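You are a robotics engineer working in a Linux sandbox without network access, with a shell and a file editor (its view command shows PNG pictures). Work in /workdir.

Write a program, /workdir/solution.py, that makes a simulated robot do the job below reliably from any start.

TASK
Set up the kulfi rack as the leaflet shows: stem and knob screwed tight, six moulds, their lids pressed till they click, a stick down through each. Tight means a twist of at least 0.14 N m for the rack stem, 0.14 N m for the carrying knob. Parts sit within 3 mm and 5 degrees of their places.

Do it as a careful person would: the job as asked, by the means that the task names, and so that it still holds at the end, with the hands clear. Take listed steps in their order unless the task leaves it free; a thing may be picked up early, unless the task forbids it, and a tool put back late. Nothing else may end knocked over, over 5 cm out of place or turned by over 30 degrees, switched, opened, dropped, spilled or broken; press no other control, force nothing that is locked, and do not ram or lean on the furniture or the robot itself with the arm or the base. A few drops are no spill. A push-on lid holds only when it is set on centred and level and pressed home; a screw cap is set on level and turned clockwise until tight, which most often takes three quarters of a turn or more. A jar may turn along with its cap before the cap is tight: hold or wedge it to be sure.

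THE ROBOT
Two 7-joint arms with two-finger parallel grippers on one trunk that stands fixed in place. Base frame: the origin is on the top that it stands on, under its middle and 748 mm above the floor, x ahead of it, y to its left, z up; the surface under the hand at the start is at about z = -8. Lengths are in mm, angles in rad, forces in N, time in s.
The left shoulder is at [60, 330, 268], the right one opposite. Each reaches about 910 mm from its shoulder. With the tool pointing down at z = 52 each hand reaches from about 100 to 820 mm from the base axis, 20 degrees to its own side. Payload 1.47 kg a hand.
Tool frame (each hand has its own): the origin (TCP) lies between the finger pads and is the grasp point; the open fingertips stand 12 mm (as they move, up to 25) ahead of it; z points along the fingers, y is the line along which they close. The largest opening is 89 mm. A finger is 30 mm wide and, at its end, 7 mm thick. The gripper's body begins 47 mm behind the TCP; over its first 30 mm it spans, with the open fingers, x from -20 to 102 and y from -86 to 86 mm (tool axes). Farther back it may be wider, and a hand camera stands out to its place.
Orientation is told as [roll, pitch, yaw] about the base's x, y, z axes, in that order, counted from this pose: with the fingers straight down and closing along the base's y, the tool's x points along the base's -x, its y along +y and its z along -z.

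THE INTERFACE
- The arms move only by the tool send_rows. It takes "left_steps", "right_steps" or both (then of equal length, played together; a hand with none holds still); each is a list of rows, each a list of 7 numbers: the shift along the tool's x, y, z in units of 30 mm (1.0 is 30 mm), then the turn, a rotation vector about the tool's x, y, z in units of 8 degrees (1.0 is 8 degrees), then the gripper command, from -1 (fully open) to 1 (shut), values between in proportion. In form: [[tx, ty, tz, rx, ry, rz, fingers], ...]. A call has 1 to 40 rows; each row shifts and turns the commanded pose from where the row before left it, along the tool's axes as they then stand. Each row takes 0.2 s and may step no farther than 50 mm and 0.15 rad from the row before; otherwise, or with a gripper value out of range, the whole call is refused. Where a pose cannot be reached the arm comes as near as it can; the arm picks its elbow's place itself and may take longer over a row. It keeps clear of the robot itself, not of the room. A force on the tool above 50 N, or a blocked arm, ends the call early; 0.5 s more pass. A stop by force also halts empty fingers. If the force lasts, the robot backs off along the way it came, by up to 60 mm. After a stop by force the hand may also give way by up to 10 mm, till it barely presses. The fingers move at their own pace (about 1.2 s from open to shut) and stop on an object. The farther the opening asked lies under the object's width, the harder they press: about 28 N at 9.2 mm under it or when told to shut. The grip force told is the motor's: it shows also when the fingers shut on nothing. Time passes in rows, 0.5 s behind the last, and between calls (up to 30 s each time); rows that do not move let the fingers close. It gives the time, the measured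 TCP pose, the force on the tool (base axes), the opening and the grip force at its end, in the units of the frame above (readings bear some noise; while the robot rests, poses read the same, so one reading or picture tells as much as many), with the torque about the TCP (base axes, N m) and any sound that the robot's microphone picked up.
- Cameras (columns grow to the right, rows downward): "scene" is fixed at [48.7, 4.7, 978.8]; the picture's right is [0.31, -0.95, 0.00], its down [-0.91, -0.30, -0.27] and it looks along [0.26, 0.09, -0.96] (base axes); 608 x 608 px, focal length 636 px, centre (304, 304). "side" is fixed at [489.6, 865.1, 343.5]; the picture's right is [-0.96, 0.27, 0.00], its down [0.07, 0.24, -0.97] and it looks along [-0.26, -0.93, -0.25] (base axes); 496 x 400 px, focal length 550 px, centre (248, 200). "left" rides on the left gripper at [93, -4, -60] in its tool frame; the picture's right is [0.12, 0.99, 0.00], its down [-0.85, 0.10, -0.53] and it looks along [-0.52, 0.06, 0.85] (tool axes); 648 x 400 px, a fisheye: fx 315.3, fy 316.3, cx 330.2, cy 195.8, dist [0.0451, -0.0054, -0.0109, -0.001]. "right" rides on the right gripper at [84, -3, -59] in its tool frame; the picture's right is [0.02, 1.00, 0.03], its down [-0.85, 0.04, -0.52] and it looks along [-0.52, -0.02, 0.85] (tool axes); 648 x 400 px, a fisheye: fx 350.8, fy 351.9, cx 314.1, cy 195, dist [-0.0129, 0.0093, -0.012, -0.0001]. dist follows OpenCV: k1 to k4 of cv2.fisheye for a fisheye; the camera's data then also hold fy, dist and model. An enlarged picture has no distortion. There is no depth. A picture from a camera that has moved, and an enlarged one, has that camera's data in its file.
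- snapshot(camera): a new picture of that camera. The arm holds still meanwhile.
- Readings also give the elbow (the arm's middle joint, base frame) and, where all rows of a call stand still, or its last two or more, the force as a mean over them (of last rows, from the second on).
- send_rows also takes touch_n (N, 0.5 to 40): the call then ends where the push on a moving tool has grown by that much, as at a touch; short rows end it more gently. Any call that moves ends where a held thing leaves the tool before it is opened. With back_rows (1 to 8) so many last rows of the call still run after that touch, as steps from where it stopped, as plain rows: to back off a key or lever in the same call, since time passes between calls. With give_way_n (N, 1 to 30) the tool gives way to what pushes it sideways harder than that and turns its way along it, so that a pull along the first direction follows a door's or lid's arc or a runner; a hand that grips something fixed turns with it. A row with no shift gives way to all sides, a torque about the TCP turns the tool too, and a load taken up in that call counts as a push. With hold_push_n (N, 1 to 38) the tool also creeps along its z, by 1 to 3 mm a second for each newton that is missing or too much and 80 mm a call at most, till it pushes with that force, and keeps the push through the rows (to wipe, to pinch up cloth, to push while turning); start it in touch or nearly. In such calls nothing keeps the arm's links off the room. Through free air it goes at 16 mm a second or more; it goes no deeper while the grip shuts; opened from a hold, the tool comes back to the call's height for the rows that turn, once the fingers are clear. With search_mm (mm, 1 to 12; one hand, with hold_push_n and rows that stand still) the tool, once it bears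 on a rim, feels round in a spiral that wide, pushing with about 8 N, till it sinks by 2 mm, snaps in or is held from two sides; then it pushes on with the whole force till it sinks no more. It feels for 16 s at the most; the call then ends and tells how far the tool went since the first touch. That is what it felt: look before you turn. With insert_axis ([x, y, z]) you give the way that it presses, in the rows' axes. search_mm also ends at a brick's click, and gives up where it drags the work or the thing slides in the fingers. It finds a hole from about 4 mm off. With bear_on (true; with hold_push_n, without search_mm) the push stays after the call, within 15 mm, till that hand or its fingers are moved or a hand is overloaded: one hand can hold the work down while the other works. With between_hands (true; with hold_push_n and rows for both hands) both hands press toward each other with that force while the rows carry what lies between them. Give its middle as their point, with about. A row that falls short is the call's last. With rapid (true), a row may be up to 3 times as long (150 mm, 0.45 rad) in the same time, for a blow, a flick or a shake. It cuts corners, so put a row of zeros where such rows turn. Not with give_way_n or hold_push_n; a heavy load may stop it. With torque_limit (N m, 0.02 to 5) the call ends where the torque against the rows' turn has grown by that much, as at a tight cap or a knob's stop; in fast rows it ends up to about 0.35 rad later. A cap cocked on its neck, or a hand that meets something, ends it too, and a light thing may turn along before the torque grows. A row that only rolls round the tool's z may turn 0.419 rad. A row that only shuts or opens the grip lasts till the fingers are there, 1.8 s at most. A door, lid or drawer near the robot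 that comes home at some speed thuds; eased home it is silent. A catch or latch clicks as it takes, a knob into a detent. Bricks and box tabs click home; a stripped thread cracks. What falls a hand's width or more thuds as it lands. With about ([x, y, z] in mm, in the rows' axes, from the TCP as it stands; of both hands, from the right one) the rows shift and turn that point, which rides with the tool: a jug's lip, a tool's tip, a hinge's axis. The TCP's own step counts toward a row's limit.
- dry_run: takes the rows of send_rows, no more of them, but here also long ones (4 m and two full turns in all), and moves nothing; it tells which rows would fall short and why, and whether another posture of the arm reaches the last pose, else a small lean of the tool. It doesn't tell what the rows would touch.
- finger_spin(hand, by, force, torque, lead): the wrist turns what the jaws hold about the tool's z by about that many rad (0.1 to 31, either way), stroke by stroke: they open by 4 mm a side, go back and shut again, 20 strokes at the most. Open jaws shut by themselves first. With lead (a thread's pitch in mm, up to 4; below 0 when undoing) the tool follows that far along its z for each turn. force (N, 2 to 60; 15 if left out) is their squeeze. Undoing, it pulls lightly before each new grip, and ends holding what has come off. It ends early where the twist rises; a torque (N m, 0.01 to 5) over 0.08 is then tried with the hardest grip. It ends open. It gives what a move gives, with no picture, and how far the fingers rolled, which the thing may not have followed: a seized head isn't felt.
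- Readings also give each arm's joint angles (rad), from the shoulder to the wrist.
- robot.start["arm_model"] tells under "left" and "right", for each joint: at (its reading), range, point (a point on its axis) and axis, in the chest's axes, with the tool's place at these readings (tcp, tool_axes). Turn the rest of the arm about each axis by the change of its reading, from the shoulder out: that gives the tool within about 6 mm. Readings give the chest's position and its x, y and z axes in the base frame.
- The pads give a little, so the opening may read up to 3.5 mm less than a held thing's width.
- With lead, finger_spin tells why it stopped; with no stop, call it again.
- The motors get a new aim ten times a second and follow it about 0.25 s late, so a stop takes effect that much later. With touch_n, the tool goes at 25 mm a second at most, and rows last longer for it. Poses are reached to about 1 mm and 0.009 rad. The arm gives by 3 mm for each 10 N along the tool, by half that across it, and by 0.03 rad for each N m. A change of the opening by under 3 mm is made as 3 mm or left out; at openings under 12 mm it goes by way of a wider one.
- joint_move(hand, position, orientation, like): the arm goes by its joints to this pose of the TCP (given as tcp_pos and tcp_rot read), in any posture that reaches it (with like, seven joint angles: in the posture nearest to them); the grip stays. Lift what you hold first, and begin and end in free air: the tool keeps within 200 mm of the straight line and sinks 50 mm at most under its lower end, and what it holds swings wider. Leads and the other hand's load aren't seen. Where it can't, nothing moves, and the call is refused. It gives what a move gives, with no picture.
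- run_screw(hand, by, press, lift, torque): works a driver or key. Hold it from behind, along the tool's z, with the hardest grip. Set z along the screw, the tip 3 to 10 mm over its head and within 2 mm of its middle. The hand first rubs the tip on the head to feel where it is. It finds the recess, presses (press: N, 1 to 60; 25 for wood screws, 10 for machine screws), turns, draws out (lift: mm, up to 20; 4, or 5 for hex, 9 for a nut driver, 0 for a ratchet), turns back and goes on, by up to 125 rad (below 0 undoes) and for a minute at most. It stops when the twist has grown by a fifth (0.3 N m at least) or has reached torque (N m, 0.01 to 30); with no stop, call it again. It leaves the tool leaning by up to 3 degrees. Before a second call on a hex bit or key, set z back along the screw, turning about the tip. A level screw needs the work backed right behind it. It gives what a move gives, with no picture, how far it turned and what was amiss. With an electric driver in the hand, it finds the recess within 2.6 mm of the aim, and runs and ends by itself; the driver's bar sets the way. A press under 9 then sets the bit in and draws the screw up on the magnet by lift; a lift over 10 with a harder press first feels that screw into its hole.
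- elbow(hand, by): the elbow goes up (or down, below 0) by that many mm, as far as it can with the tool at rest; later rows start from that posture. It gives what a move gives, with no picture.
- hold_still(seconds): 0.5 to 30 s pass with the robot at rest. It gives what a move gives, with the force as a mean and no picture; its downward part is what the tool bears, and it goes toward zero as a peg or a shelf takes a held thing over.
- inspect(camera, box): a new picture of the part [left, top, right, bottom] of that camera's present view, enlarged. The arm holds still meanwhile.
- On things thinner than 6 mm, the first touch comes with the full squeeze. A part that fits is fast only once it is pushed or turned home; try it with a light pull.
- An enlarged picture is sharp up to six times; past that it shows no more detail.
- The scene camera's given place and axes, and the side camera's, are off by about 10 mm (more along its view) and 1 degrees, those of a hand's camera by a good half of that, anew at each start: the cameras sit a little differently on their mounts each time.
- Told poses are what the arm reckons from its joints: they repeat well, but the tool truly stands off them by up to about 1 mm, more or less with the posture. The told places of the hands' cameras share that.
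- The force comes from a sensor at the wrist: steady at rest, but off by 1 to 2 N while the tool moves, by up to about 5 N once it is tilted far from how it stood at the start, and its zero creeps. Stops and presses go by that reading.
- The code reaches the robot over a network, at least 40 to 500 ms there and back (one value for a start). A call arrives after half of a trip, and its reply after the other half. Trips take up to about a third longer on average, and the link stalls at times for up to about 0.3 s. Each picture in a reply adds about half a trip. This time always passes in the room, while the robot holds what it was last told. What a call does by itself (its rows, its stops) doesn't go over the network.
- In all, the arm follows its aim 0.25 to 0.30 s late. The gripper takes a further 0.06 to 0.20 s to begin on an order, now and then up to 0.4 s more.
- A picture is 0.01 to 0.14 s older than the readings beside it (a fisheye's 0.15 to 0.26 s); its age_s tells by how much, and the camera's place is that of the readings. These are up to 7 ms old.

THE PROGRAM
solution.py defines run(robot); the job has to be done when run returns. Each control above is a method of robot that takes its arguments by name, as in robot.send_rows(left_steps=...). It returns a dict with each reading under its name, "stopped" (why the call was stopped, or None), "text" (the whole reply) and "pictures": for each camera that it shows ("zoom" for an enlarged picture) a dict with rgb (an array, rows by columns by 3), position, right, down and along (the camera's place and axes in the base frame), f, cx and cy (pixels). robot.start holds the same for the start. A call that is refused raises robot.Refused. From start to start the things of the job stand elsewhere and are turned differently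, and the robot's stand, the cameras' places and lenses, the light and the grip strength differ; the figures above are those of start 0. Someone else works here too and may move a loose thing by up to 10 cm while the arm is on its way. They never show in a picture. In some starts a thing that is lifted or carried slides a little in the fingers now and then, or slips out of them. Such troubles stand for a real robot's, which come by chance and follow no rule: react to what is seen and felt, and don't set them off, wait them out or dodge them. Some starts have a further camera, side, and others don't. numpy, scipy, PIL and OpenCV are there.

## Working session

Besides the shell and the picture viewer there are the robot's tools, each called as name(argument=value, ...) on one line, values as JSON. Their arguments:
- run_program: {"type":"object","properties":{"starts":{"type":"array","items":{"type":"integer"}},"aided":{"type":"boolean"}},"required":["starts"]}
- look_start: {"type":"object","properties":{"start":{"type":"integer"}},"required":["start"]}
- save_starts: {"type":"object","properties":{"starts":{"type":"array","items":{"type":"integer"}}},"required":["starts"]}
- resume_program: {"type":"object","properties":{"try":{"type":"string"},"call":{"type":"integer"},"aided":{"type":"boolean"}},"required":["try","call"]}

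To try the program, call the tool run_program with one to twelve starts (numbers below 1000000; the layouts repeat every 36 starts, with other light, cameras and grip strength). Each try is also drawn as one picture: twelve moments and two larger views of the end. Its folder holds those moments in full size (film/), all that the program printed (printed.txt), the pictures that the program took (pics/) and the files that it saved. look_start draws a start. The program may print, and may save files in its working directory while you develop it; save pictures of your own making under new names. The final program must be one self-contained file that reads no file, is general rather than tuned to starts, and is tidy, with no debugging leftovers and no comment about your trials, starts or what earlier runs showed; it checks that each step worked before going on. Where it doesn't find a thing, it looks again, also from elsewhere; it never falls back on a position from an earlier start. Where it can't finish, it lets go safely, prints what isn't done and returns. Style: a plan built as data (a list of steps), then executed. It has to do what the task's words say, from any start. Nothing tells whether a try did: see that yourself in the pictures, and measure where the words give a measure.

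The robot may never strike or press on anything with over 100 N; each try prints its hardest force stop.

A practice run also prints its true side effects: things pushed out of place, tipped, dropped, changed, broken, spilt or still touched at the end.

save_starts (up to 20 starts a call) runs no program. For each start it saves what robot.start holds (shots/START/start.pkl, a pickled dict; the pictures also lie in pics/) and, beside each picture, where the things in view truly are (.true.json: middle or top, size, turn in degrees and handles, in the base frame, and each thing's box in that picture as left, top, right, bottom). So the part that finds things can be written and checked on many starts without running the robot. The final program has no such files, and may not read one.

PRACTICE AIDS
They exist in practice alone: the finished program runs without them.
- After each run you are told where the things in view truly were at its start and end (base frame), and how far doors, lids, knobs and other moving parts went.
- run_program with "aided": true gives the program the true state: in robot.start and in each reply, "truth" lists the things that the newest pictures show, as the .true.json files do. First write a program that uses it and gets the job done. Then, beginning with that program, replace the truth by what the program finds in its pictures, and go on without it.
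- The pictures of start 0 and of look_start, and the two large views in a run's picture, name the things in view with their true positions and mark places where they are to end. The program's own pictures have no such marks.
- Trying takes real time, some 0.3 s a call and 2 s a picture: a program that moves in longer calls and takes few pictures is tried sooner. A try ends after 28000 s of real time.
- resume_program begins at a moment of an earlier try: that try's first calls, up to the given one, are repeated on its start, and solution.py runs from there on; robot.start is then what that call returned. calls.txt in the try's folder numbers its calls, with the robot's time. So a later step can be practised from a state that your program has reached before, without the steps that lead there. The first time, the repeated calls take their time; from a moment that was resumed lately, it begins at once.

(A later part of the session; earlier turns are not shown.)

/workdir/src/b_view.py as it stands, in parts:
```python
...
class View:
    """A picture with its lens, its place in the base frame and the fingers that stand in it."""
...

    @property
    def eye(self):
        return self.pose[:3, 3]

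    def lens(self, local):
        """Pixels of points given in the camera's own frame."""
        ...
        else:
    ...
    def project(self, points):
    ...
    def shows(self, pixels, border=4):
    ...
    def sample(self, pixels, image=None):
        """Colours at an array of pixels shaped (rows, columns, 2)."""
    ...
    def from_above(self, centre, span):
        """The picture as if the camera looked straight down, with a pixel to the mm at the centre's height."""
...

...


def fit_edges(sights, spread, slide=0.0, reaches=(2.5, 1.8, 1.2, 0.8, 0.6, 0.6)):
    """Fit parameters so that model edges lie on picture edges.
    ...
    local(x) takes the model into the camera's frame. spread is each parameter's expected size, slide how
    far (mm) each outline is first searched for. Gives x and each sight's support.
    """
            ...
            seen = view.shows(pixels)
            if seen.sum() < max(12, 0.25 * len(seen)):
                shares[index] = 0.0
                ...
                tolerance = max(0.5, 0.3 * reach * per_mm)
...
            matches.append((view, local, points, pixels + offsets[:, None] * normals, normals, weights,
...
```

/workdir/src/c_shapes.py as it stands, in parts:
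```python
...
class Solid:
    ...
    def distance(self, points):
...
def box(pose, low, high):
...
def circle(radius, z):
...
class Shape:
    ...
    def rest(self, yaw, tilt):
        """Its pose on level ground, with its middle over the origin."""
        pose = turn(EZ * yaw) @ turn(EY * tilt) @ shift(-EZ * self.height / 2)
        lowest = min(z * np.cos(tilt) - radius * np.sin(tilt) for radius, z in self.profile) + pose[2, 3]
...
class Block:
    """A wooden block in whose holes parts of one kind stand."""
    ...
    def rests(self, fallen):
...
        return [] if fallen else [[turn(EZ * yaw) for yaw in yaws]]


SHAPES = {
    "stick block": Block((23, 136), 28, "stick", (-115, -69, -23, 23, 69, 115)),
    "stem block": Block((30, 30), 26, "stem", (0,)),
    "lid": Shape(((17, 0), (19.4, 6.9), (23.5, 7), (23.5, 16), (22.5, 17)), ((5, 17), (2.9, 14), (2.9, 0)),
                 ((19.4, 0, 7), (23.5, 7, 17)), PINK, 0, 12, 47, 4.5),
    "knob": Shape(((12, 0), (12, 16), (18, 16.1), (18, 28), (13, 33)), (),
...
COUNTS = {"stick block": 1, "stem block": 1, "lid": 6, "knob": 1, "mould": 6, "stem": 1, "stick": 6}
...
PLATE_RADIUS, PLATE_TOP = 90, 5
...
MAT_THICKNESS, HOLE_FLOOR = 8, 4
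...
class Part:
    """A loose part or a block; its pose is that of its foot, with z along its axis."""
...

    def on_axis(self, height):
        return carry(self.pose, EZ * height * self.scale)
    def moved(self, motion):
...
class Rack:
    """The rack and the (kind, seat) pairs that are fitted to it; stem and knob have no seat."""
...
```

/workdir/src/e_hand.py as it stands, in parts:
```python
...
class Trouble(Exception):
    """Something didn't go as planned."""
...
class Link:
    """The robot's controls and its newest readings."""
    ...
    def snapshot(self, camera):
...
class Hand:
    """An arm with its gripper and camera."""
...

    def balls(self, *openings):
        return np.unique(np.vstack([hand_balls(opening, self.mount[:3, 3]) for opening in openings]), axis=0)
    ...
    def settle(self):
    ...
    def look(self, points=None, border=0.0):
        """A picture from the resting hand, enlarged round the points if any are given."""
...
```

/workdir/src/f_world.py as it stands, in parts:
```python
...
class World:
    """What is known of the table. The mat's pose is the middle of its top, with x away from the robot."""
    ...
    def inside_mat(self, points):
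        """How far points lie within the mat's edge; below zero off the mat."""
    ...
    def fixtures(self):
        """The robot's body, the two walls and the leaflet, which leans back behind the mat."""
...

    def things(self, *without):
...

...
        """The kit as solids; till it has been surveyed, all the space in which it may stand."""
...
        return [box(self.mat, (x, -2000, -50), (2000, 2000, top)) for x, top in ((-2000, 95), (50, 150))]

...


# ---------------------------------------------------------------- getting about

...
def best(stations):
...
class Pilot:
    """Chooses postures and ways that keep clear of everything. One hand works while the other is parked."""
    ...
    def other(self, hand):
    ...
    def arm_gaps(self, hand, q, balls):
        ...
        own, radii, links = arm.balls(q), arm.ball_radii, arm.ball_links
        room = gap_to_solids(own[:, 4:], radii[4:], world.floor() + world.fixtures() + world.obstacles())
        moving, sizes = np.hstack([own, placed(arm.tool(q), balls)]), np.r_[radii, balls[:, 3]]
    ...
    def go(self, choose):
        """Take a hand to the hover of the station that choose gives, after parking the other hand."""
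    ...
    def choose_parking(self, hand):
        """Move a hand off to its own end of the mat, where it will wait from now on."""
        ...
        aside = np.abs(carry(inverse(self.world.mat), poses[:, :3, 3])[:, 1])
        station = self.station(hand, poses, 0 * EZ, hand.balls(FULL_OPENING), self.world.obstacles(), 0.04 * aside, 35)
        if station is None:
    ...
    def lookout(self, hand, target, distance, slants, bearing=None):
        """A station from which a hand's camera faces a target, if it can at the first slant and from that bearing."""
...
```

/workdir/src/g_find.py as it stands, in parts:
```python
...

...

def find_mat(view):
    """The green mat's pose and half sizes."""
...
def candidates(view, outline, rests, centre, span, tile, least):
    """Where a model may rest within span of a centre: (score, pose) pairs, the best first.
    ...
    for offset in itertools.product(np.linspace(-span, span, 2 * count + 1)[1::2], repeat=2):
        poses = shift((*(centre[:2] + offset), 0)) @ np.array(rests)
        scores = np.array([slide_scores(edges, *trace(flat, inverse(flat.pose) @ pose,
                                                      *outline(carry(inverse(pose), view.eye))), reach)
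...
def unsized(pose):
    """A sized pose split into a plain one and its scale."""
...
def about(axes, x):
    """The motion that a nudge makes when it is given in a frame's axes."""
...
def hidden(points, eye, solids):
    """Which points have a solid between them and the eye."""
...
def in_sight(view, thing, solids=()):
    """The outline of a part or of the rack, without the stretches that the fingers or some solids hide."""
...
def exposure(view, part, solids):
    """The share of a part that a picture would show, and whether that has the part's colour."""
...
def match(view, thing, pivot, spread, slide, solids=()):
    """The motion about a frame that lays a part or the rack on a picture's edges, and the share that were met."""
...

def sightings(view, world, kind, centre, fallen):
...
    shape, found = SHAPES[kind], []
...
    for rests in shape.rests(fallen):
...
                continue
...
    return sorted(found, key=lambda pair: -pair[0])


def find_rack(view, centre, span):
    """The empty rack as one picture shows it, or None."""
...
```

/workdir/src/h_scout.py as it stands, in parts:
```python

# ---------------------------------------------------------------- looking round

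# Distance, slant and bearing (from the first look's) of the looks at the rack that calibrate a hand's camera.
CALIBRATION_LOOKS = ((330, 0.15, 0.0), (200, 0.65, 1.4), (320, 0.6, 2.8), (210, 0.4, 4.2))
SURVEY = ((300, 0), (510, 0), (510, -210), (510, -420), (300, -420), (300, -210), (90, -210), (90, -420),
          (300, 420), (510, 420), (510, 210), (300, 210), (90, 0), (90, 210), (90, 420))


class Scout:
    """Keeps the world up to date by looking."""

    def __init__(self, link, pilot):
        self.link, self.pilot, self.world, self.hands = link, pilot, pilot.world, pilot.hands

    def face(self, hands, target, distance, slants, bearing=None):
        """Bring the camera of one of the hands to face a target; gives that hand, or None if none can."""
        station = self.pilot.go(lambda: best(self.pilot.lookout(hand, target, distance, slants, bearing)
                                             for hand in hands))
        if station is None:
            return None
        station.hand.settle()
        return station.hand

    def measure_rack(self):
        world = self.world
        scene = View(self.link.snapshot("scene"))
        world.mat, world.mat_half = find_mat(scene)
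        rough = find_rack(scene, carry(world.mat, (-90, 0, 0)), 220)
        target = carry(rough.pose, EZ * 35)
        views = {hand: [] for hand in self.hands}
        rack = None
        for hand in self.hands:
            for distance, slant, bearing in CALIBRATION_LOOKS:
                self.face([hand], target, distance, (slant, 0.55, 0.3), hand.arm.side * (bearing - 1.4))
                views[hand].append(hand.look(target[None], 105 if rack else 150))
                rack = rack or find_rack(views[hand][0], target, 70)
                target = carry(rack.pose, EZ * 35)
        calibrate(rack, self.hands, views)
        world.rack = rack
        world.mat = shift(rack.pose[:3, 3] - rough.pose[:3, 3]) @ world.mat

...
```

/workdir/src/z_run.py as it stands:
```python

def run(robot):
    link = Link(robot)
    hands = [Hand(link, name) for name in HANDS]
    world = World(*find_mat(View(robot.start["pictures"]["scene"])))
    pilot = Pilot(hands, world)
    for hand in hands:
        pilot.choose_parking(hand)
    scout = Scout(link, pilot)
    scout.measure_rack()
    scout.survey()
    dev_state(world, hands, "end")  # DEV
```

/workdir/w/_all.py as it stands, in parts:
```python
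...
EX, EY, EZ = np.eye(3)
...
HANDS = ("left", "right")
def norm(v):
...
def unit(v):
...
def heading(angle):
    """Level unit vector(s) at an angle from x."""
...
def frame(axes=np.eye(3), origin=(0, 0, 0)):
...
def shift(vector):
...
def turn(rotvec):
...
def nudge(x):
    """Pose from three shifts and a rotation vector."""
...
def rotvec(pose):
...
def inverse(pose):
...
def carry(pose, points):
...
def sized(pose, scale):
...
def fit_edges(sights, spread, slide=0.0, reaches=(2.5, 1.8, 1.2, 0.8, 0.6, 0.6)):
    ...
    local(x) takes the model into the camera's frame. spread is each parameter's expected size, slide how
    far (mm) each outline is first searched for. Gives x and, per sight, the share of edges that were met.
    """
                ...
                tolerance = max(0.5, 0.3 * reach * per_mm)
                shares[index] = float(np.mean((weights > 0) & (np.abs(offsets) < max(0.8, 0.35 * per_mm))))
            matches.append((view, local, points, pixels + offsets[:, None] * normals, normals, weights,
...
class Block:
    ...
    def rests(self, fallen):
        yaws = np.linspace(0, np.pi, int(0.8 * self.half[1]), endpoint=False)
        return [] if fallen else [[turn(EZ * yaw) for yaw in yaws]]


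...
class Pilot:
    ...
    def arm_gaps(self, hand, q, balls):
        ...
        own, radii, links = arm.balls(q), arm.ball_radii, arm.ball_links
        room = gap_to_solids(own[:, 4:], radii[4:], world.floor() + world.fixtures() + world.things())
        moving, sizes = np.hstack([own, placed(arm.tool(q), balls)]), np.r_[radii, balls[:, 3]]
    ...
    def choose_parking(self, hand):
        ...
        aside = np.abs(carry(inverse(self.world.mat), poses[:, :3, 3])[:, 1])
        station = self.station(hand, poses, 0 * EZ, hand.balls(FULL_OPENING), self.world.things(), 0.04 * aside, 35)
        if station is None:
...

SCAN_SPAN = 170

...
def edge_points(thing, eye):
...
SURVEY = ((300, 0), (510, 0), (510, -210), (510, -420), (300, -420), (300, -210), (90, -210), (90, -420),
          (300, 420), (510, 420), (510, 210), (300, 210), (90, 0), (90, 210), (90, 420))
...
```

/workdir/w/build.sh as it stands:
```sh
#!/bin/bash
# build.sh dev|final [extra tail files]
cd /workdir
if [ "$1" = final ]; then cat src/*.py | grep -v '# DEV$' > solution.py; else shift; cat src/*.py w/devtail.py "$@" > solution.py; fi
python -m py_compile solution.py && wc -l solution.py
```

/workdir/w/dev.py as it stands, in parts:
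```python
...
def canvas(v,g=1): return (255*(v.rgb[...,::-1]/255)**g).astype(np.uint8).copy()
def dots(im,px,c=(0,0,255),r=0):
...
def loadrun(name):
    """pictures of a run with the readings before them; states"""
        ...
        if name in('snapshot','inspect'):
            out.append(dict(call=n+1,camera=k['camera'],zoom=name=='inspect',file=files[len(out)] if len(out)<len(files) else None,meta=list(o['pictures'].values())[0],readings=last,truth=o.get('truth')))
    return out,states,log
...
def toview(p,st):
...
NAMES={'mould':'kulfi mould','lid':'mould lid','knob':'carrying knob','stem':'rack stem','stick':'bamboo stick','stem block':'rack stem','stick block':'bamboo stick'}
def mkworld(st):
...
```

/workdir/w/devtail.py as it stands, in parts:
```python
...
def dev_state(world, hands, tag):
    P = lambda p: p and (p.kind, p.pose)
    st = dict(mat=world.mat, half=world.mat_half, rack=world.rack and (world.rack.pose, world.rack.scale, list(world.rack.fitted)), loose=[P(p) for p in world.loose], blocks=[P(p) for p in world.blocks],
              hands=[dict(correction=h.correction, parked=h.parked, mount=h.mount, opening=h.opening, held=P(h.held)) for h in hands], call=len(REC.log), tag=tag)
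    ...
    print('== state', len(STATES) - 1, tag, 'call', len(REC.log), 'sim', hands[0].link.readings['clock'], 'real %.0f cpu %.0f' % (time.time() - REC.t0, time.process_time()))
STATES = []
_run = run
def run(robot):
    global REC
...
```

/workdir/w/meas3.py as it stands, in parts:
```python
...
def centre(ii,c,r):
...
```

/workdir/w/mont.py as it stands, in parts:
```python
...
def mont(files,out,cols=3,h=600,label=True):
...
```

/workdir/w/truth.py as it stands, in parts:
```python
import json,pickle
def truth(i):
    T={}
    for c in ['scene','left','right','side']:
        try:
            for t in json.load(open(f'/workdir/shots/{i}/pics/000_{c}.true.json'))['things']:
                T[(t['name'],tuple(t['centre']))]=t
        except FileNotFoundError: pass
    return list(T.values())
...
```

```bash
cd /workdir && python - <<'EOF'
s=open('src/b_view.py').read()
s=s.replace('''def fit_edges(''','''def support(pixels, normals, met):
    """How well an outline is met all round: the geometric mean of the shares that are met on its four sides."""
    spokes = pixels - pixels.mean(0)
    axes = np.linalg.eigh(spokes.T @ spokes)[1]
    facing = np.abs(normals @ axes).argmax(1)
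    sides = 2 * facing + ((spokes @ axes)[np.arange(len(facing)), facing] > 0)
    return float(np.prod((np.bincount(sides, met, 4) + 0.3) / (np.bincount(sides, None, 4) + 1)) ** 0.25)


def fit_edges(''')
s=s.replace('''shares[index] = float(np.mean((weights > 0) & (np.abs(offsets) < max(0.8, 0.35 * per_mm))))''','''shares[index] = support(pixels, normals, (weights > 0) & (np.abs(offsets) < max(0.8, 0.35 * per_mm)))''')
s=s.replace("Gives x and, per sight, the share of edges that were met.","Gives x and each sight's support.")
open('src/b_view.py','w').write(s)

s=open('src/c_shapes.py').read()
s=s.replace('''        yaws = np.linspace(0, np.pi, int(0.8 * self.half[1]), endpoint=False)
        return [] if fallen else [[turn(EZ * yaw) for yaw in yaws]]
''','''        yaws = np.linspace(-np.pi / 4, np.pi / 4, int(0.45 * self.half[1]))
        return [] if fallen else [[turn(EZ * yaw) for yaw in yaws]]
''')
open('src/c_shapes.py','w').write(s)

s=open('src/f_world.py').read()
i=s.index("    def things(self"); j=s.index("# ---------------------------------------------------------------- getting about")
s=s[:i]+'''    def things(self, *without):
        return [solid for thing in filter(None, [self.rack, *self.loose]) if thing not in without
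                for solid in thing.solids()]

    def obstacles(self):
        """The kit as solids; till it has been surveyed, all the space in which it may stand."""
        if self.surveyed:
            return self.things()
        return [box(self.mat, (x, -2000, -50), (2000, 2000, top)) for x, top in ((-2000, 95), (50, 150))]

    def parts(self, kind):
        return [part for part in self.loose if part.kind == kind]


'''+s[j:]
s=s.replace("world.fixtures() + world.things()","world.fixtures() + world.obstacles()").replace("self.world.things()","self.world.obstacles()")
open('src/f_world.py','w').write(s)

s=open('src/g_find.py').read()
s=s.replace("SCAN_SPAN = 170","SCAN_SPAN = 130")
i=s.index('def sightings('); j=s.index('def find_rack(')
s=s[:i]+'''def sightings(view, world, kind, centre, fallen):
    """Parts of a kind that a picture seems to show on the ground round a place, with their support, the best first."""
    shape, found = SHAPES[kind], []
    ground = sized(frame(world.mat[:3, :3], EZ * (world.mat[2, 3] - 2)), world.scale)
    solids = world.fixtures() + world.things(*world.parts(kind))
    tile = 2 * SCAN_SPAN if isinstance(shape, Block) else 70 if fallen else 45
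    for rests in shape.rests(fallen):
        for _, pose in candidates(view, shape.outline, ground @ rests, centre, SCAN_SPAN, tile, 0.2):
            part = Part(kind, *unsized(pose))
            ray = part.on_axis(0.8 * shape.height) - view.eye
            part = part.moved(shift(ray / ray[2] * (world.ground(part.middle) - ground[2, 3])))
            if min(solid.distance(part.middle) for solid in solids) < 2:
                continue
            shown, coloured = exposure(view, part, solids)
            if shown > 0.6 and coloured:
                motion, share = match(view, part, shift(part.middle), (6, 6, 3, 0.02, 0.02, 0.2), 0, solids)
                found.append((share, part.moved(motion)))
    return sorted(found, key=lambda pair: -pair[0])


'''+s[j:]
open('src/g_find.py','w').write(s)
EOF
cd w && cat > t4.py <<'EOF'
from dev import *
import time
for name in sys.argv[1:]:
  i=int(name.split('start')[1]); P,S,_=loadrun(name); st=S[-1]; w=mkworld(st); T=truth(i)
  w.mat[2,3]=[t for t in T if 'stem' in t['name']][0]['foot_top_z'][0]-4
  V=[toview(p,st) for p in P if not p['zoom'] and p['camera'] in HANDS]
  for kind,fallen in [('stick block',0),('stem block',0),('lid',0),('knob',0),('mould',0),('mould',1)]:
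    t=time.time(); good=[]; bad=[]; new=[]
    for n,(v,c) in enumerate(zip(V,SURVEY)):
        seen=[q.middle for q in w.parts(kind)]
        for sh,p in sightings(v,w,kind,np.array([*c,0.]),fallen):
            if any(norm(p.middle-q)<30 for q in seen): continue
            seen.append(p.middle)
            C=[np.array(t['centre']) for t in T if t['name']==NAMES[kind]]
            if kind=='stick block': C=[np.mean(C,0)]
            d=min(norm((c-p.middle)[:2]) for c in C)
            ok=d<6 or kind=='lid' and sh>.35
            (good if ok else bad).append(round(sh,2))
            if ok: new.append(p)
    w.loose+=new
    print(i,kind,fallen,'%.2fs'%((time.time()-t)/len(V)),sorted(good),'bad',sorted(bad)[::-1][:6])
EOF
python t4.py 016_start26 016_start7 016_start0
```

```text
26 stick block 0 1.29s [0.85] bad [0.48, 0.31, 0.24, 0.21, 0.21, 0.15]
26 stem block 0 0.24s [0.74, 0.76] bad [0.22, 0.09]
26 lid 0 0.26s [0.38, 0.55, 0.61, 0.62, 0.65, 0.66, 0.68, 0.68, 0.76] bad [0.16, 0.1, 0.1, 0.05]
26 knob 0 0.26s [0.75, 0.83, 0.85, 0.88] bad [0.27, 0.25, 0.22, 0.21, 0.2, 0.19]
26 mould 0 0.35s [0.37, 0.38, 0.42, 0.52, 0.56, 0.58, 0.69] bad [0.25, 0.23, 0.18, 0.17, 0.16, 0.16]
26 mould 1 3.73s [0.19, 0.21, 0.31] bad [0.52, 0.34, 0.32, 0.31, 0.29, 0.28]
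7 stick block 0 1.26s [0.83] bad [0.4, 0.37, 0.33, 0.23, 0.06]
7 stem block 0 0.27s [0.95] bad [0.39, 0.34, 0.33, 0.29, 0.29, 0.23]
7 lid 0 0.23s [0.37, 0.4, 0.43, 0.45, 0.51, 0.57, 0.59, 0.6, 0.63, 0.63, 0.68] bad []
7 knob 0 0.19s [0.72, 0.86] bad [0.31, 0.31, 0.11]
7 mould 0 0.35s [0.44, 0.53, 0.53, 0.57, 0.58, 0.62, 0.65, 0.91] bad [0.28, 0.25, 0.2, 0.18, 0.16, 0.16]
7 mould 1 3.76s [] bad [0.43, 0.42, 0.37, 0.36, 0.35, 0.34]
0 stick block 0 1.33s [0.85] bad [0.42, 0.34, 0.26, 0.14, 0.12, 0.1]
0 stem block 0 0.25s [0.57, 0.59] bad [0.12, 0.08]
0 lid 0 0.22s [0.62, 0.64, 0.66, 0.67, 0.68, 0.68, 0.69, 0.7, 0.7, 0.77] bad [0.05]
0 knob 0 0.19s [0.72] bad [0.24, 0.12]
0 mould 0 0.31s [0.39, 0.42, 0.45, 0.58, 0.58, 0.58, 0.62, 0.64, 0.69] bad [0.28, 0.27, 0.2, 0.2, 0.2, 0.19]
0 mould 1 3.96s [] bad [0.52, 0.36, 0.35, 0.3, 0.25, 0.25]
```

```bash
cd /workdir/w && cat > t5.py <<'EOF'
from dev import *
ims=[]
for name in sys.argv[1:]:
  i=int(name.split('start')[1]); P,S,_=loadrun(name); st=S[-1]; w=mkworld(st); T=truth(i)
  w.mat[2,3]=[t for t in T if 'stem' in t['name']][0]['foot_top_z'][0]-4
  V=[toview(p,st) for p in P if not p['zoom'] and p['camera'] in HANDS]
  for t in [t for t in T if t['tilt']>60][:1]:
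    c=np.array(t['centre'])
    for v in V:
        if v.shows(v.project(c),30) and norm(v.eye-c)<400:
            fl=v.from_above(c,100); im=cv2.resize(canvas(fl),None,fx=2.4,fy=2.4,interpolation=cv2.INTER_CUBIC)
            for k,(sh,p) in enumerate([q for q in sightings(v,w,'mould',c+[13,17,0],1) if norm(q[1].middle-c)<80][:3]):
                col=[(0,0,255),(255,0,0),(0,255,255)][k]; dots(im,fl.project(edge_points(p,v.eye))*2.4+.7,col,1); cv2.putText(im,'%.2f'%sh,(5,20+20*k),0,.6,col,2)
            ims.append(im)
mont(ims,'v.png',4,480)
EOF
python t5.py 016_start26 016_start7 016_start18
```

```text
(no output)
```

View /workdir/w/v.png

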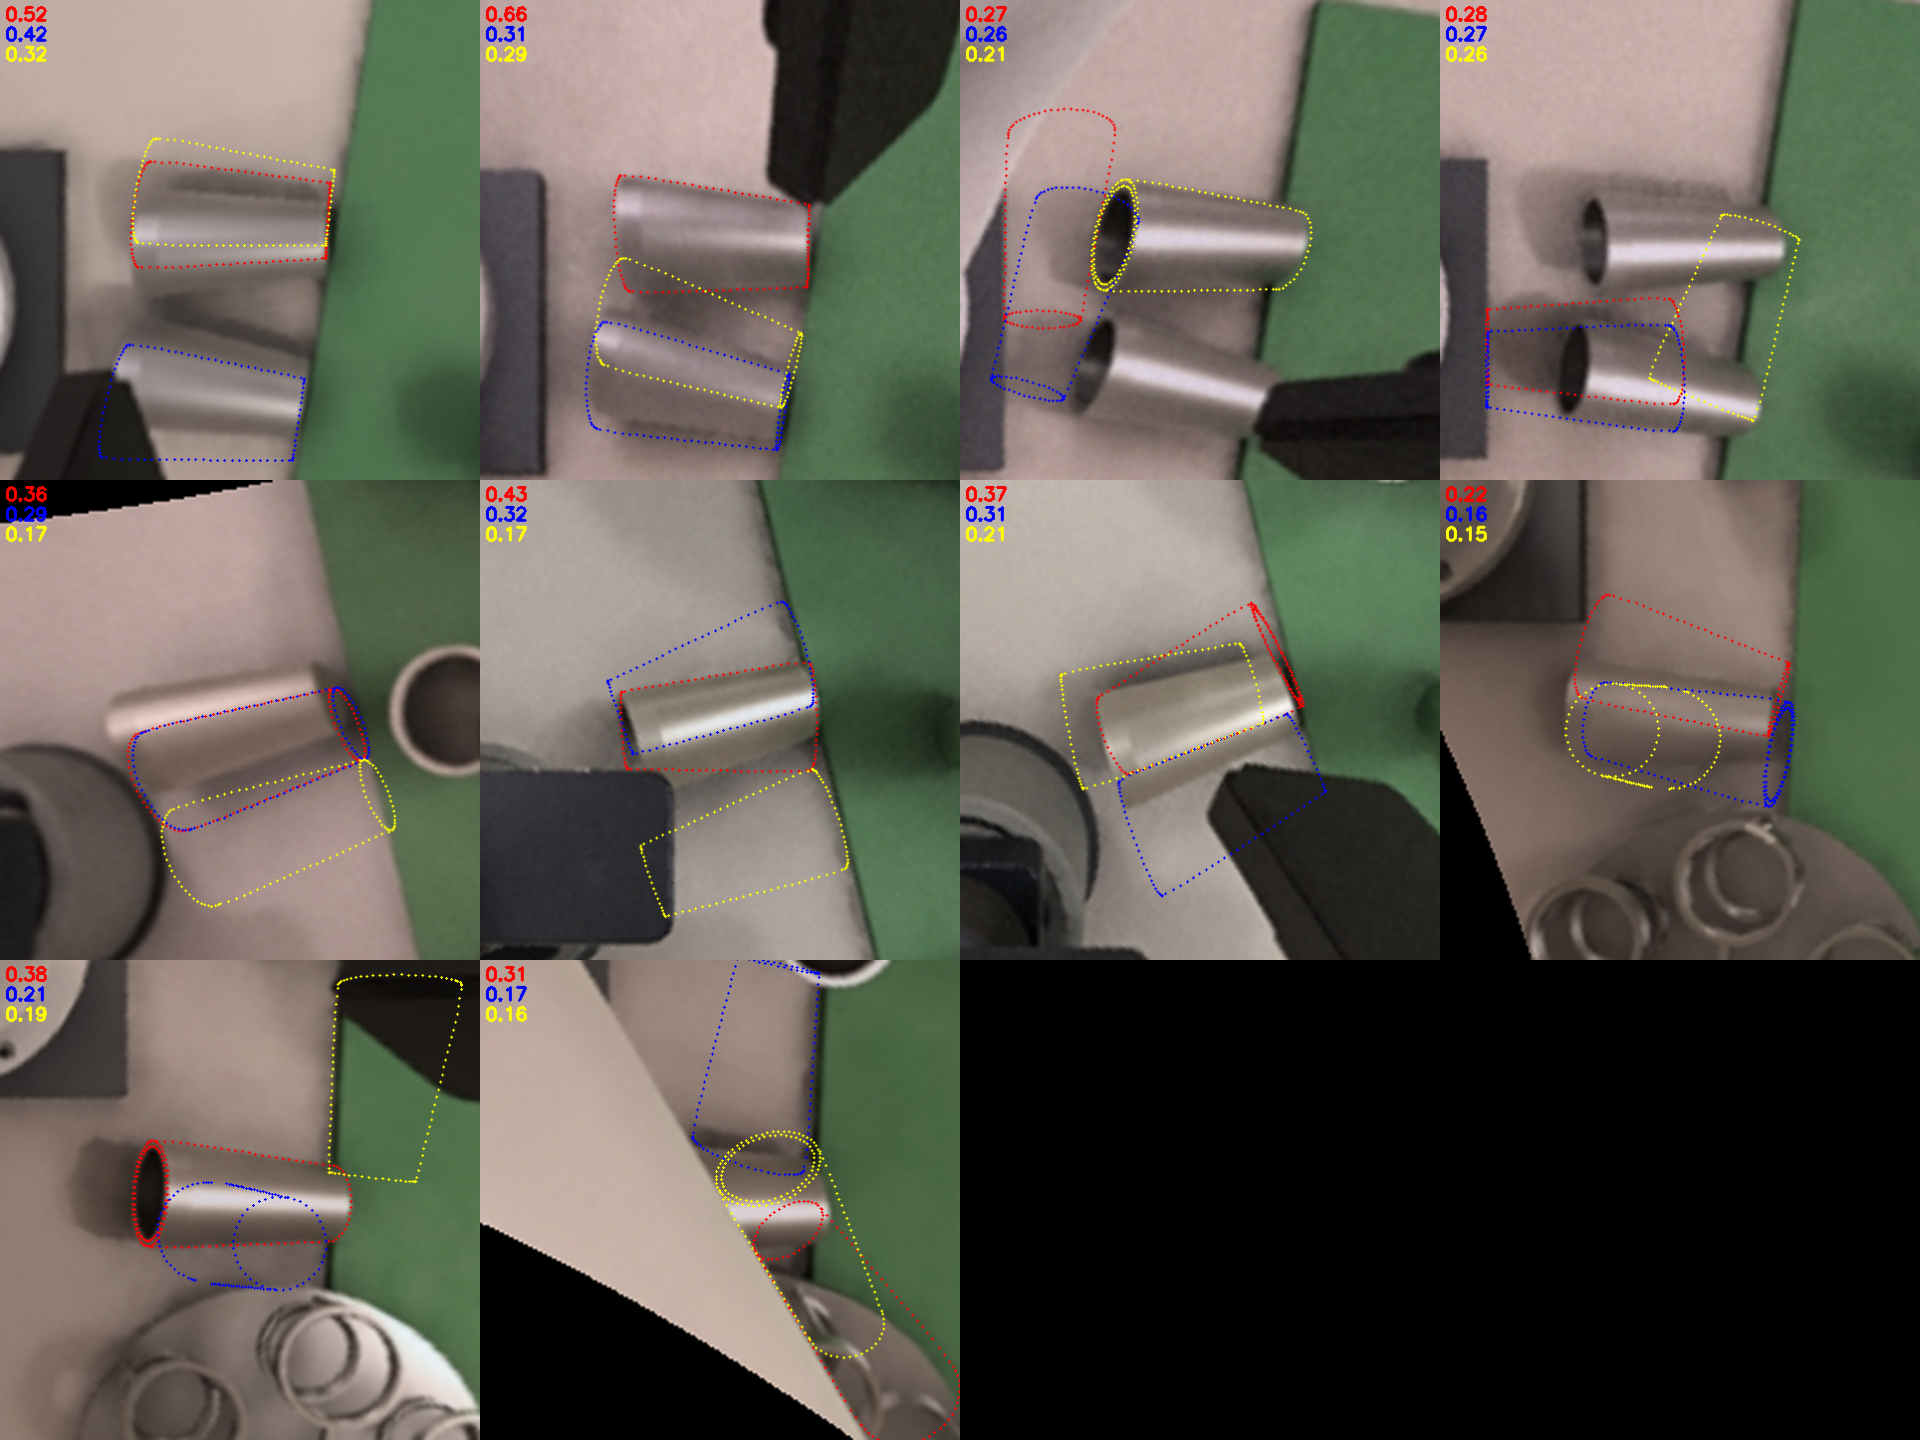

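```bash
cd /workdir && python - <<'EOF'
s=open('src/b_view.py').read()
s=s.replace("if seen.sum() < max(12, 0.25 * len(seen)):","if seen.sum() < 12:")
open('src/b_view.py','w').write(s)

s=open('src/c_shapes.py').read()
s=s.replace('''        """Its pose on level ground, with its middle over the origin."""
        pose = turn(EZ * yaw) @ turn(EY * tilt) @ shift(-EZ * self.height / 2)''','''        """Its pose on level ground, with its top over the origin."""
        pose = turn(EZ * yaw) @ turn(EY * tilt) @ shift(-EZ * self.height)''')
s=s.replace('''    def on_axis(self, height):''','''    @property
    def top(self):
        return self.on_axis(self.shape.height)

    def on_axis(self, height):''')
open('src/c_shapes.py','w').write(s)

s=open('src/g_find.py').read()
i=s.index('def sightings(')
s=s[:i]+'''def grounded(view, world, kind, outline, rests, centre, span, tile):
    """Scored guesses at parts that rest on the mat or the table, apart from other things and in sight."""
    ground = sized(frame(world.mat[:3, :3], EZ * (world.mat[2, 3] - 2)), world.scale)
    solids = world.fixtures() + world.things(*world.parts(kind))
    for score, pose in candidates(view, outline, ground @ rests, centre, span, tile, 0.2):
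        part = Part(kind, *unsized(pose))
        ray = part.top - view.eye
        part = part.moved(shift(ray / ray[2] * (world.ground(part.middle) - ground[2, 3])))
        if min(solid.distance(part.middle) for solid in solids) > 2:
            shown, coloured = exposure(view, part, solids)
            if shown > 0.6 and coloured:
                yield score, part, solids


def sightings(view, world, kind, centre, fallen):
    """Parts of a kind that a picture seems to show round a place, the likeliest first."""
    shape, found = SHAPES[kind], []
    tile = 2 * SCAN_SPAN if isinstance(shape, Block) else 90 if fallen else 45
    for index, rests in enumerate(shape.rests(fallen)):
        if (kind, fallen, index) == ("mould", True, 0):
            found += mouths(view, world, rests, centre)
            continue
        guesses = grounded(view, world, kind, shape.outline, rests, centre, SCAN_SPAN, tile)
        for _, part, solids in itertools.islice(guesses, 20):
            motion, share = match(view, part, shift(part.middle), (6, 6, 3, 0.02, 0.02, 0.2), 0, solids)
            found.append((share, part.moved(motion)))
    return [part for score, part in sorted(found, key=lambda pair: -pair[0]) if score > 0.28]


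def mouths(view, world, rests, centre):
    """Lying moulds. Their sides mirror the table, so they are known by their dark mouths."""
    radius, height = SHAPES["mould"].marks[0]
    for score, part, _ in grounded(view, world, "mould", lambda eye: circle(radius, height), rests, centre,
                                   1.5 * SCAN_SPAN, 40):
        pose = sized(part.pose, part.scale)
        within, around = (view.sample(view.project(carry(pose, circle(size * radius, height)[0]))[None]).sum(2)
                          for size in (0.6, 1.5))
        facing = unit(view.eye - part.top) @ part.pose[:3, 2]
        if score > 0.35 and facing > 0.3 and np.percentile(within, 60) < 0.75 * np.percentile(around, 20):
            yield score, part


def measure(view, part, solids):
    """A part as an enlarged picture shows it, and its support; it is also tried leaning and turned."""
    if isinstance(part.shape, Block):
        pivot, spread, slide, turns = part.top, (5, 5, 1, 0.002, 0.002, 0.05), 3, []
    elif part.tilt > 1 and part.tilt < np.pi - 1:
        pivot, spread, slide = part.top, (5, 5, 2, 0.03, 0.03, 0.1), 3
        turns = np.outer((0.08, -0.08, 0.16, -0.16, 0.26, -0.26), EZ)
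    elif part.kind == "stick":
        pivot, spread, slide = part.on_axis(10), (1, 1, 0.3, 0.03, 0.03, 0.01), 0
        turns = [lean * heading(angle) for lean in (0.025, 0.05) for angle in np.arange(8) * np.pi / 4 + 16 * lean]
    else:
        pivot, spread, slide = part.top, (5, 5, 5, 0.03, 0.03, 0.01), 5
        turns = (0.25 if part.shape.height < 50 else 0.03) * heading(np.arange(6) * np.pi / 3)
    fits = []
    for rotation in (np.zeros(3), *turns):
        guess = part.moved(about(shift(pivot), np.r_[0, 0, 0, rotation]))
        motion, share = match(view, guess, shift(pivot), spread, slide, solids)
        fits.append((share - 0.2 * norm(rotation), guess.moved(motion)))
        if share > 0.75:
            break
    return max(fits, key=lambda fit: fit[0])


def find_rack(view, centre, span, known=None):
    """The rack as one picture shows it, or None; it is looked for as it was last known, or else empty."""
    if known is None:
        known = Rack(np.eye(4), 1.0)
        rests = [sized(turn(EZ * np.radians(angle)), scale)
                 for angle in range(0, 60, 3) for scale in np.linspace(0.92, 1.08, 5)]
    else:
        level = shift(EZ * known.pose[2, 3]) @ turn(EZ * rotvec(known.pose)[2])
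        rests = [sized(level @ turn(EZ * np.radians(angle)), known.scale) for angle in range(-30, 30, 3)]
    found = candidates(view, known.outline, rests, centre, span, 2 * span, 0.2)
    return Rack(*unsized(found[0][1]), known.fitted) if found else None


def fit_mount(rack, views):
    """Fit the rack together with the error in a camera's mount; gives the least support, the rack and that error.

    Each view may also be off a little by itself, as the arm's readings are.
    """
    correction = np.eye(4)
    spread = [10, 10, 10, 0.05, 0.05, 0.05, 0.03] + [4, 4, 4, 0.01, 0.01, 0.01] + [0.4] * 3 * len(views)

    def local(x, k):
        camera = views[k].told @ correction @ nudge(x[7:]) @ shift(x[13 + 3 * k:][:3])
        return inverse(camera) @ sized(rack.pose @ nudge(x), rack.scale * (1 + x[6]))

    for slide in (14, 4, 2):
        x, shares = fit_edges([(view, in_sight(view, rack), partial(local, k=k)) for k, view in enumerate(views)],
                              spread, slide)
        rack, correction = Rack(rack.pose @ nudge(x), rack.scale * (1 + x[6])), correction @ nudge(x[7:])
    print(np.round(shares, 2), rack.pose[:3, 3], rotvec(rack.pose) * 57.3, round(rack.scale, 4), correction[:3, 3], rotvec(correction) * 57.3)  # DEV
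    return min(shares), rack, correction


def fit_mat(world, views):
    """The mat's pose and half sizes as its edges show in pictures from the hands."""
    slab, solids = Block(tuple(world.mat_half), MAT_THICKNESS, "", ()), world.fixtures() + world.things()
    under = world.mat @ shift(-EZ * MAT_THICKNESS)

    def outline(eye, view):
        points, tangents = (column[::3] for column in slab.outline(eye))
        free = ~hidden(carry(under, points), view.eye, view.fingers + solids)
        return points[free], tangents[free]

    def local(x, view):
        return inverse(view.pose) @ under @ nudge((*x[:2], 0, 0, 0, x[2])) @ np.diag([*(1 + x[3:]), 1, 1])

    x, _ = fit_edges([(view, partial(outline, view=view), partial(local, view=view)) for view in views],
                     (20, 20, 0.03, 0.05, 0.05), reaches=(25, 16, 10, 6, 3, 2))
    return world.mat @ nudge((*x[:2], 0, 0, 0, x[2])), world.mat_half * (1 + x[3:])
'''
open('src/g_find.py','w').write(s)

open('src/h_scout.py','w').write('''

# ---------------------------------------------------------------- looking round

# Distance, slant and bearing of the looks at the rack that calibrate a hand's camera.
CALIBRATION_LOOKS = ((330, 0.15, -1.4), (200, 0.65, 0.0), (320, 0.6, 1.4), (210, 0.4, 2.8))
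# Places to look at, in the mat's frame: a grid over the mat and the table before it, then the table round them.
NEAR_PLACES = ((100, -90), (100, -270), (-70, -270), (-230, -270), (-230, -90), (-70, -90),
               (100, 90), (-70, 90), (100, 270), (-70, 270), (-230, 270), (-230, 90))
FAR_PLACES = ((-380, 130), (-380, -130), (-190, -480), (50, -480), (270, -370), (270, 370), (50, 480), (-190, 480))
SURE = 0.45     # the support from which a fit counts


class Scout:
    """Keeps the world up to date by looking."""

    def __init__(self, link, pilot):
        self.link, self.pilot, self.world, self.hands = link, pilot, pilot.world, pilot.hands

    def face(self, hands, target, distance, slants, bearing=None):
        """Bring the camera of one of the hands to face a target; gives that hand, or None if none can."""
        station = self.pilot.go(lambda: best(self.pilot.lookout(hand, target, distance, slants, bearing)
                                             for hand in hands))
        if station is None:
            return None
        station.hand.settle()
        return station.hand

    def places(self, grid):
        return [carry(self.world.mat, (x, y, 20)) for x, y in grid]

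    def spot_rack(self, hand):
        """The rack as a hand first sees it: where the scene camera shows it, or else anywhere on the table."""
        world = self.world
        scene = View(self.link.snapshot("scene"))
        rough = find_rack(scene, carry(world.mat, (-90, 0, 0)), 250, world.rack)
        guesses = [carry(rack.pose, EZ * 35) for rack in (world.rack, rough) if rack]
        for target in guesses + self.places(NEAR_PLACES):
            if self.face([hand], target, 330, (0.15, 0.4), hand.arm.side * CALIBRATION_LOOKS[0][2]):
                rack = find_rack(hand.look(), target, SCAN_SPAN, world.rack)
                if rack and rough and world.rack is None:
                    mat, world.mat_half = find_mat(scene)
                    world.mat = shift(np.clip(rack.pose[:3, 3] - rough.pose[:3, 3], -50, 50)) @ mat
                if rack:
                    return rack
        raise Trouble("the rack wasn't found")

    def calibrate(self, hand):
        """Measure the rack and the mount of a hand's camera on pictures from several sides."""
        world, rack, views = self.world, self.spot_rack(hand), []
        target = carry(rack.pose, EZ * 35)
        for distance, slant, bearing in CALIBRATION_LOOKS:
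            if self.face([hand], target, distance, (slant, 0.55, 0.3), hand.arm.side * bearing):
                views.append(hand.look(target[None], 110))
        if len(views) < 3:
            raise Trouble("the rack can't be seen from enough sides")
        for lean in (0 * EZ, *(0.06 * heading(np.arange(6) * np.pi / 3 - np.pi / 2))):
            guess = Rack(about(shift(target), np.r_[0, 0, 0, lean]) @ rack.pose, rack.scale)
            share, fitted, correction = fit_mount(guess, views)
            if share > 0.6:
                fitted.scale = (fitted.scale + (world.rack or fitted).scale) / 2
                world.rack, hand.correction = fitted, correction
                return self.level_mat()
        raise Trouble("the pictures of the rack don't agree")

    def level_mat(self):
        """Take the mat's height from the rack, which rests on it, on the table, or on both."""
        world = self.world
        rim = carry(sized(world.rack.pose, world.scale), circle(PLATE_RADIUS, 0)[0])
        if np.ptp(rim[:, 2]) > 4:
            world.mat[2, 3] = rim[:, 2].min() + MAT_THICKNESS
        else:
            world.mat[2, 3] = rim[:, 2].mean() + MAT_THICKNESS * (world.inside_mat(rim.mean(0)) < -45)

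    def examine(self, hand, part):
        """Measure a part on an enlarged picture; tells whether it is there."""
        view = hand.look(edge_points(part, hand.eye), 10)
        share, seen = measure(view, part, self.world.fixtures() + self.world.things(part))
        dev_note("examine", part=(part.kind, part.pose), seen=seen.pose, share=share)  # DEV
        print("   examine", part.kind, seen.middle, "tilt %.1f" % np.degrees(seen.tilt), "moved", seen.top - part.top, "share %.2f" % share)  # DEV
        if share > SURE:
            part.pose = seen.pose
        return share > SURE

    def missing(self):
        """The kinds of which there should be more than are known."""
        known = [part.kind for part in self.world.loose] + [kind for kind, _ in self.world.rack.fitted]
        known += [hand.held.kind for hand in self.hands if hand.held]
        return [kind for kind, count in COUNTS.items() if known.count(kind) < count]

    def scan(self, hand, centre, fallen=False):
        """Look for the missing parts round a place, and note those that are found; gives the picture."""
        world, view = self.world, hand.look()
        for kind in self.missing():
            tried = []
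            for part in sightings(view, world, kind, centre, fallen) if fallen or kind != "stick" else ():
                taken = [other.middle for other in world.parts(kind)]
                if (kind not in self.missing() or len(tried) >= 3 or any(norm(part.top - top) < 10 for top in tried)
                        or any(solid.distance(middle) < 3 for solid in part.solids() for middle in taken)):
                    continue
                if self.examine(hand, part):
                    world.add(part)
                else:
                    tried.append(part.top)
        return view

    def searches(self, near):
        """Looks of (place, slants, bearing, whether for fallen parts), from the likeliest on."""
        grid, steep, slanted = self.places(NEAR_PLACES), (0.1, 0.4, 0.7), (0.7, 0.5)
        toward_robot = rotvec(self.world.mat)[2] + np.pi
        if near is not None:
            grid.sort(key=lambda place: norm(place - near))
            yield near, steep, None, False
            yield near, steep, None, True
        yield from ((place, steep, None, False) for place in grid)
        if near is None:
            grid.sort(key=lambda place: np.round(self.world.inside_mat(place) / 100) - place[1] / 1e4)
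        for bearing in toward_robot + np.array([0, 2.1, -2.1]):
            yield from ((place, slanted, bearing, True) for place in grid)
        yield from ((place, steep, None, fallen) for place in self.places(FAR_PLACES) for fallen in (False, True))
        yield from ((place, slanted, toward_robot + 1, False) for place in grid)

    def survey(self, near=None):
        """Look round the table till everything is found."""
        world, views = self.world, []
        for place, slants, bearing, fallen in self.searches(near):
            if not self.missing():
                break
            hand = self.face(self.hands, place, 330, slants, bearing)
            print("survey", place, bearing, fallen, hand and hand.name, self.missing())  # DEV
            if hand:
                views.append(self.scan(hand, place, fallen))
        if not world.surveyed:
            world.mat, world.mat_half = fit_mat(world, views[:len(NEAR_PLACES)])
            world.surveyed = True
''')
s=open('src/f_world.py').read()
s=s.replace('''        return [part for part in self.loose if part.kind == kind]
''','''        return [part for part in self.loose if part.kind == kind]

    def add(self, part):
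        """Note a part; a block is taken to be full till a look shows otherwise."""
        self.loose.append(part)
        if isinstance(part.shape, Block):
            self.loose += [Part(part.shape.holds, part.pose @ shift(self.scale * np.array([0, y, HOLE_FLOOR])), self.scale)
                           for y in part.shape.holes]
''')
open('src/f_world.py','w').write(s)
s=open('src/e_hand.py').read()
s=s.replace('''    def balls(self, *openings):''','''    @property
    def eye(self):
        return carry(self.pose, self.camera[:3, 3])

    def balls(self, *openings):''')
open('src/e_hand.py','w').write(s)
open('src/z_run.py','w').write('''

def run(robot):
    link = Link(robot)
    hands = [Hand(link, name) for name in HANDS]
    world = World(*find_mat(View(robot.start["pictures"]["scene"])))
    pilot = Pilot(hands, world)
    for hand in hands:
        pilot.choose_parking(hand)
    scout = Scout(link, pilot)
    for hand in hands:
        scout.calibrate(hand)
    dev_state(world, hands, "calibrated")  # DEV
    scout.searches = lambda near, f=scout.searches: itertools.islice(f(near), 18)
    scout.survey()
    dev_state(world, hands, "surveyed")  # DEV
    print("missing", scout.missing())
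''')
s=open('w/devtail.py').read()
s=s.replace(" blocks=[P(p) for p in world.blocks],","").replace("mat=world.mat,","mat=world.mat.copy(),")
s=s.replace("STATES = []\n","STATES = []\ndef dev_note(tag, **k): REC.log[-1][2].setdefault('notes', []).append((tag, k))\n")
open('w/devtail.py','w').write(s)
s=open('w/dev.py').read()
s=s.replace("truth=o.get('truth'))","truth=o.get('truth'),notes=o.get('notes',[]))")+"def dev_note(*a,**k): pass\ndef dev_state(*a,**k): pass\n"
open('w/dev.py','w').write(s)
EOF
cd w && sed -i "s/for k,(sh,p) in enumerate(\[q for q in sightings(v,w,'mould',c+\[13,17,0\],1) if norm(q\[1\].middle-c)<80\]\[:3\]):/for k,(sh,p) in enumerate(list(mouths(v,w,SHAPES['mould'].rests(1)[0],c+[13,17,0]))[:3]):/" t5.py && sed -i "s/mont(ims,'v.png',4,480)/mont(ims,'v.png',5,300)/" t5.py && time python t5.py 016_start26 016_start7 016_start18
```

```text
real	1m16.768s
user	1m15.841s
sys	0m0.715s
```

View /workdir/w/v.png

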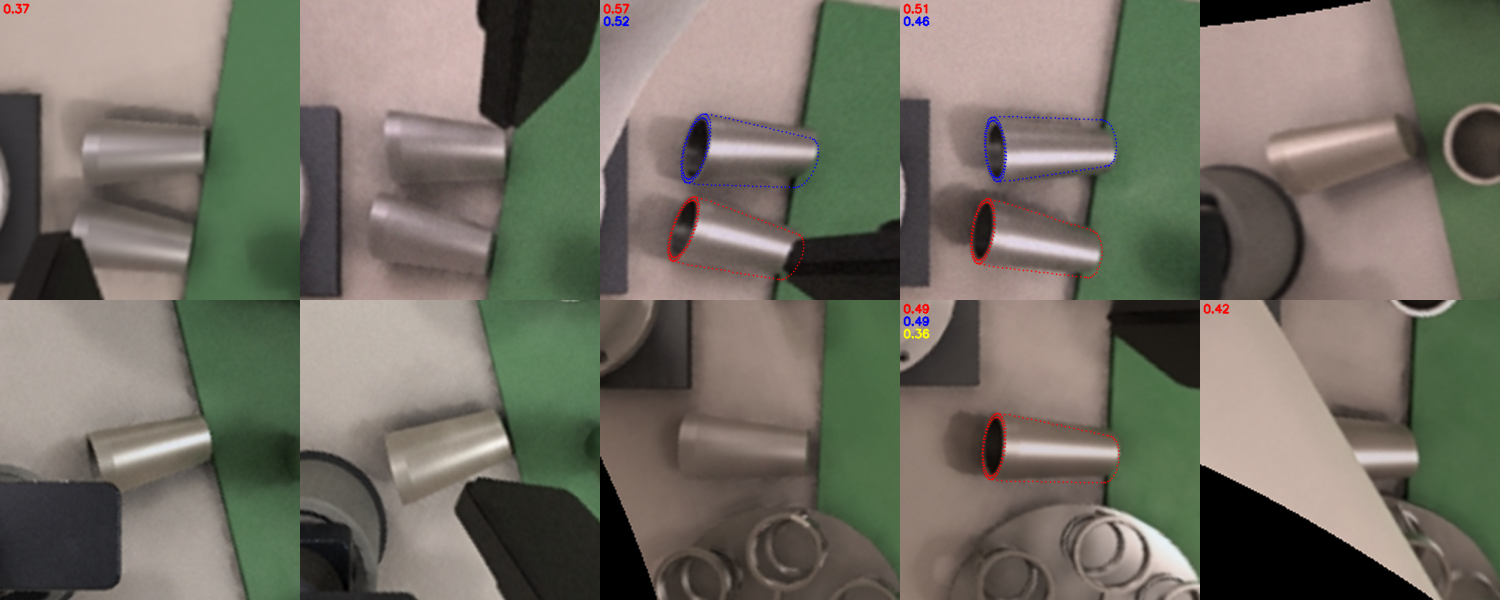

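```bash
cd /workdir && python - <<'EOF'
s=open('src/g_find.py').read()
s=s.replace("def grounded(view, world, kind, outline, rests, centre, span, tile):","def grounded(view, world, kind, outline, rests, centre, span, tile, least):")
s=s.replace("ground @ rests, centre, span, tile, 0.2)","ground @ rests, centre, span, tile, least)")
s=s.replace("rests, centre, SCAN_SPAN, tile)","rests, centre, SCAN_SPAN, tile, 0.2)")
s=s.replace("1.5 * SCAN_SPAN, 40):","1.4 * SCAN_SPAN, 46, 0.35):").replace("if score > 0.35 and facing","if facing")
s=s.replace('''        poses = shift((*(centre[:2] + offset), 0)) @ np.array(rests)
''','''        if not view.shows(view.project([*(centre[:2] + offset), height]), -reach):
            continue
        poses = shift((*(centre[:2] + offset), 0)) @ np.array(rests)
''')
open('src/g_find.py','w').write(s)
EOF
cd w && time python t5.py 016_start26 && cd .. && w/build.sh dev
```

```text
1419 solution.py
real	0m20.818s
user	0m20.651s
sys	0m0.299s
```

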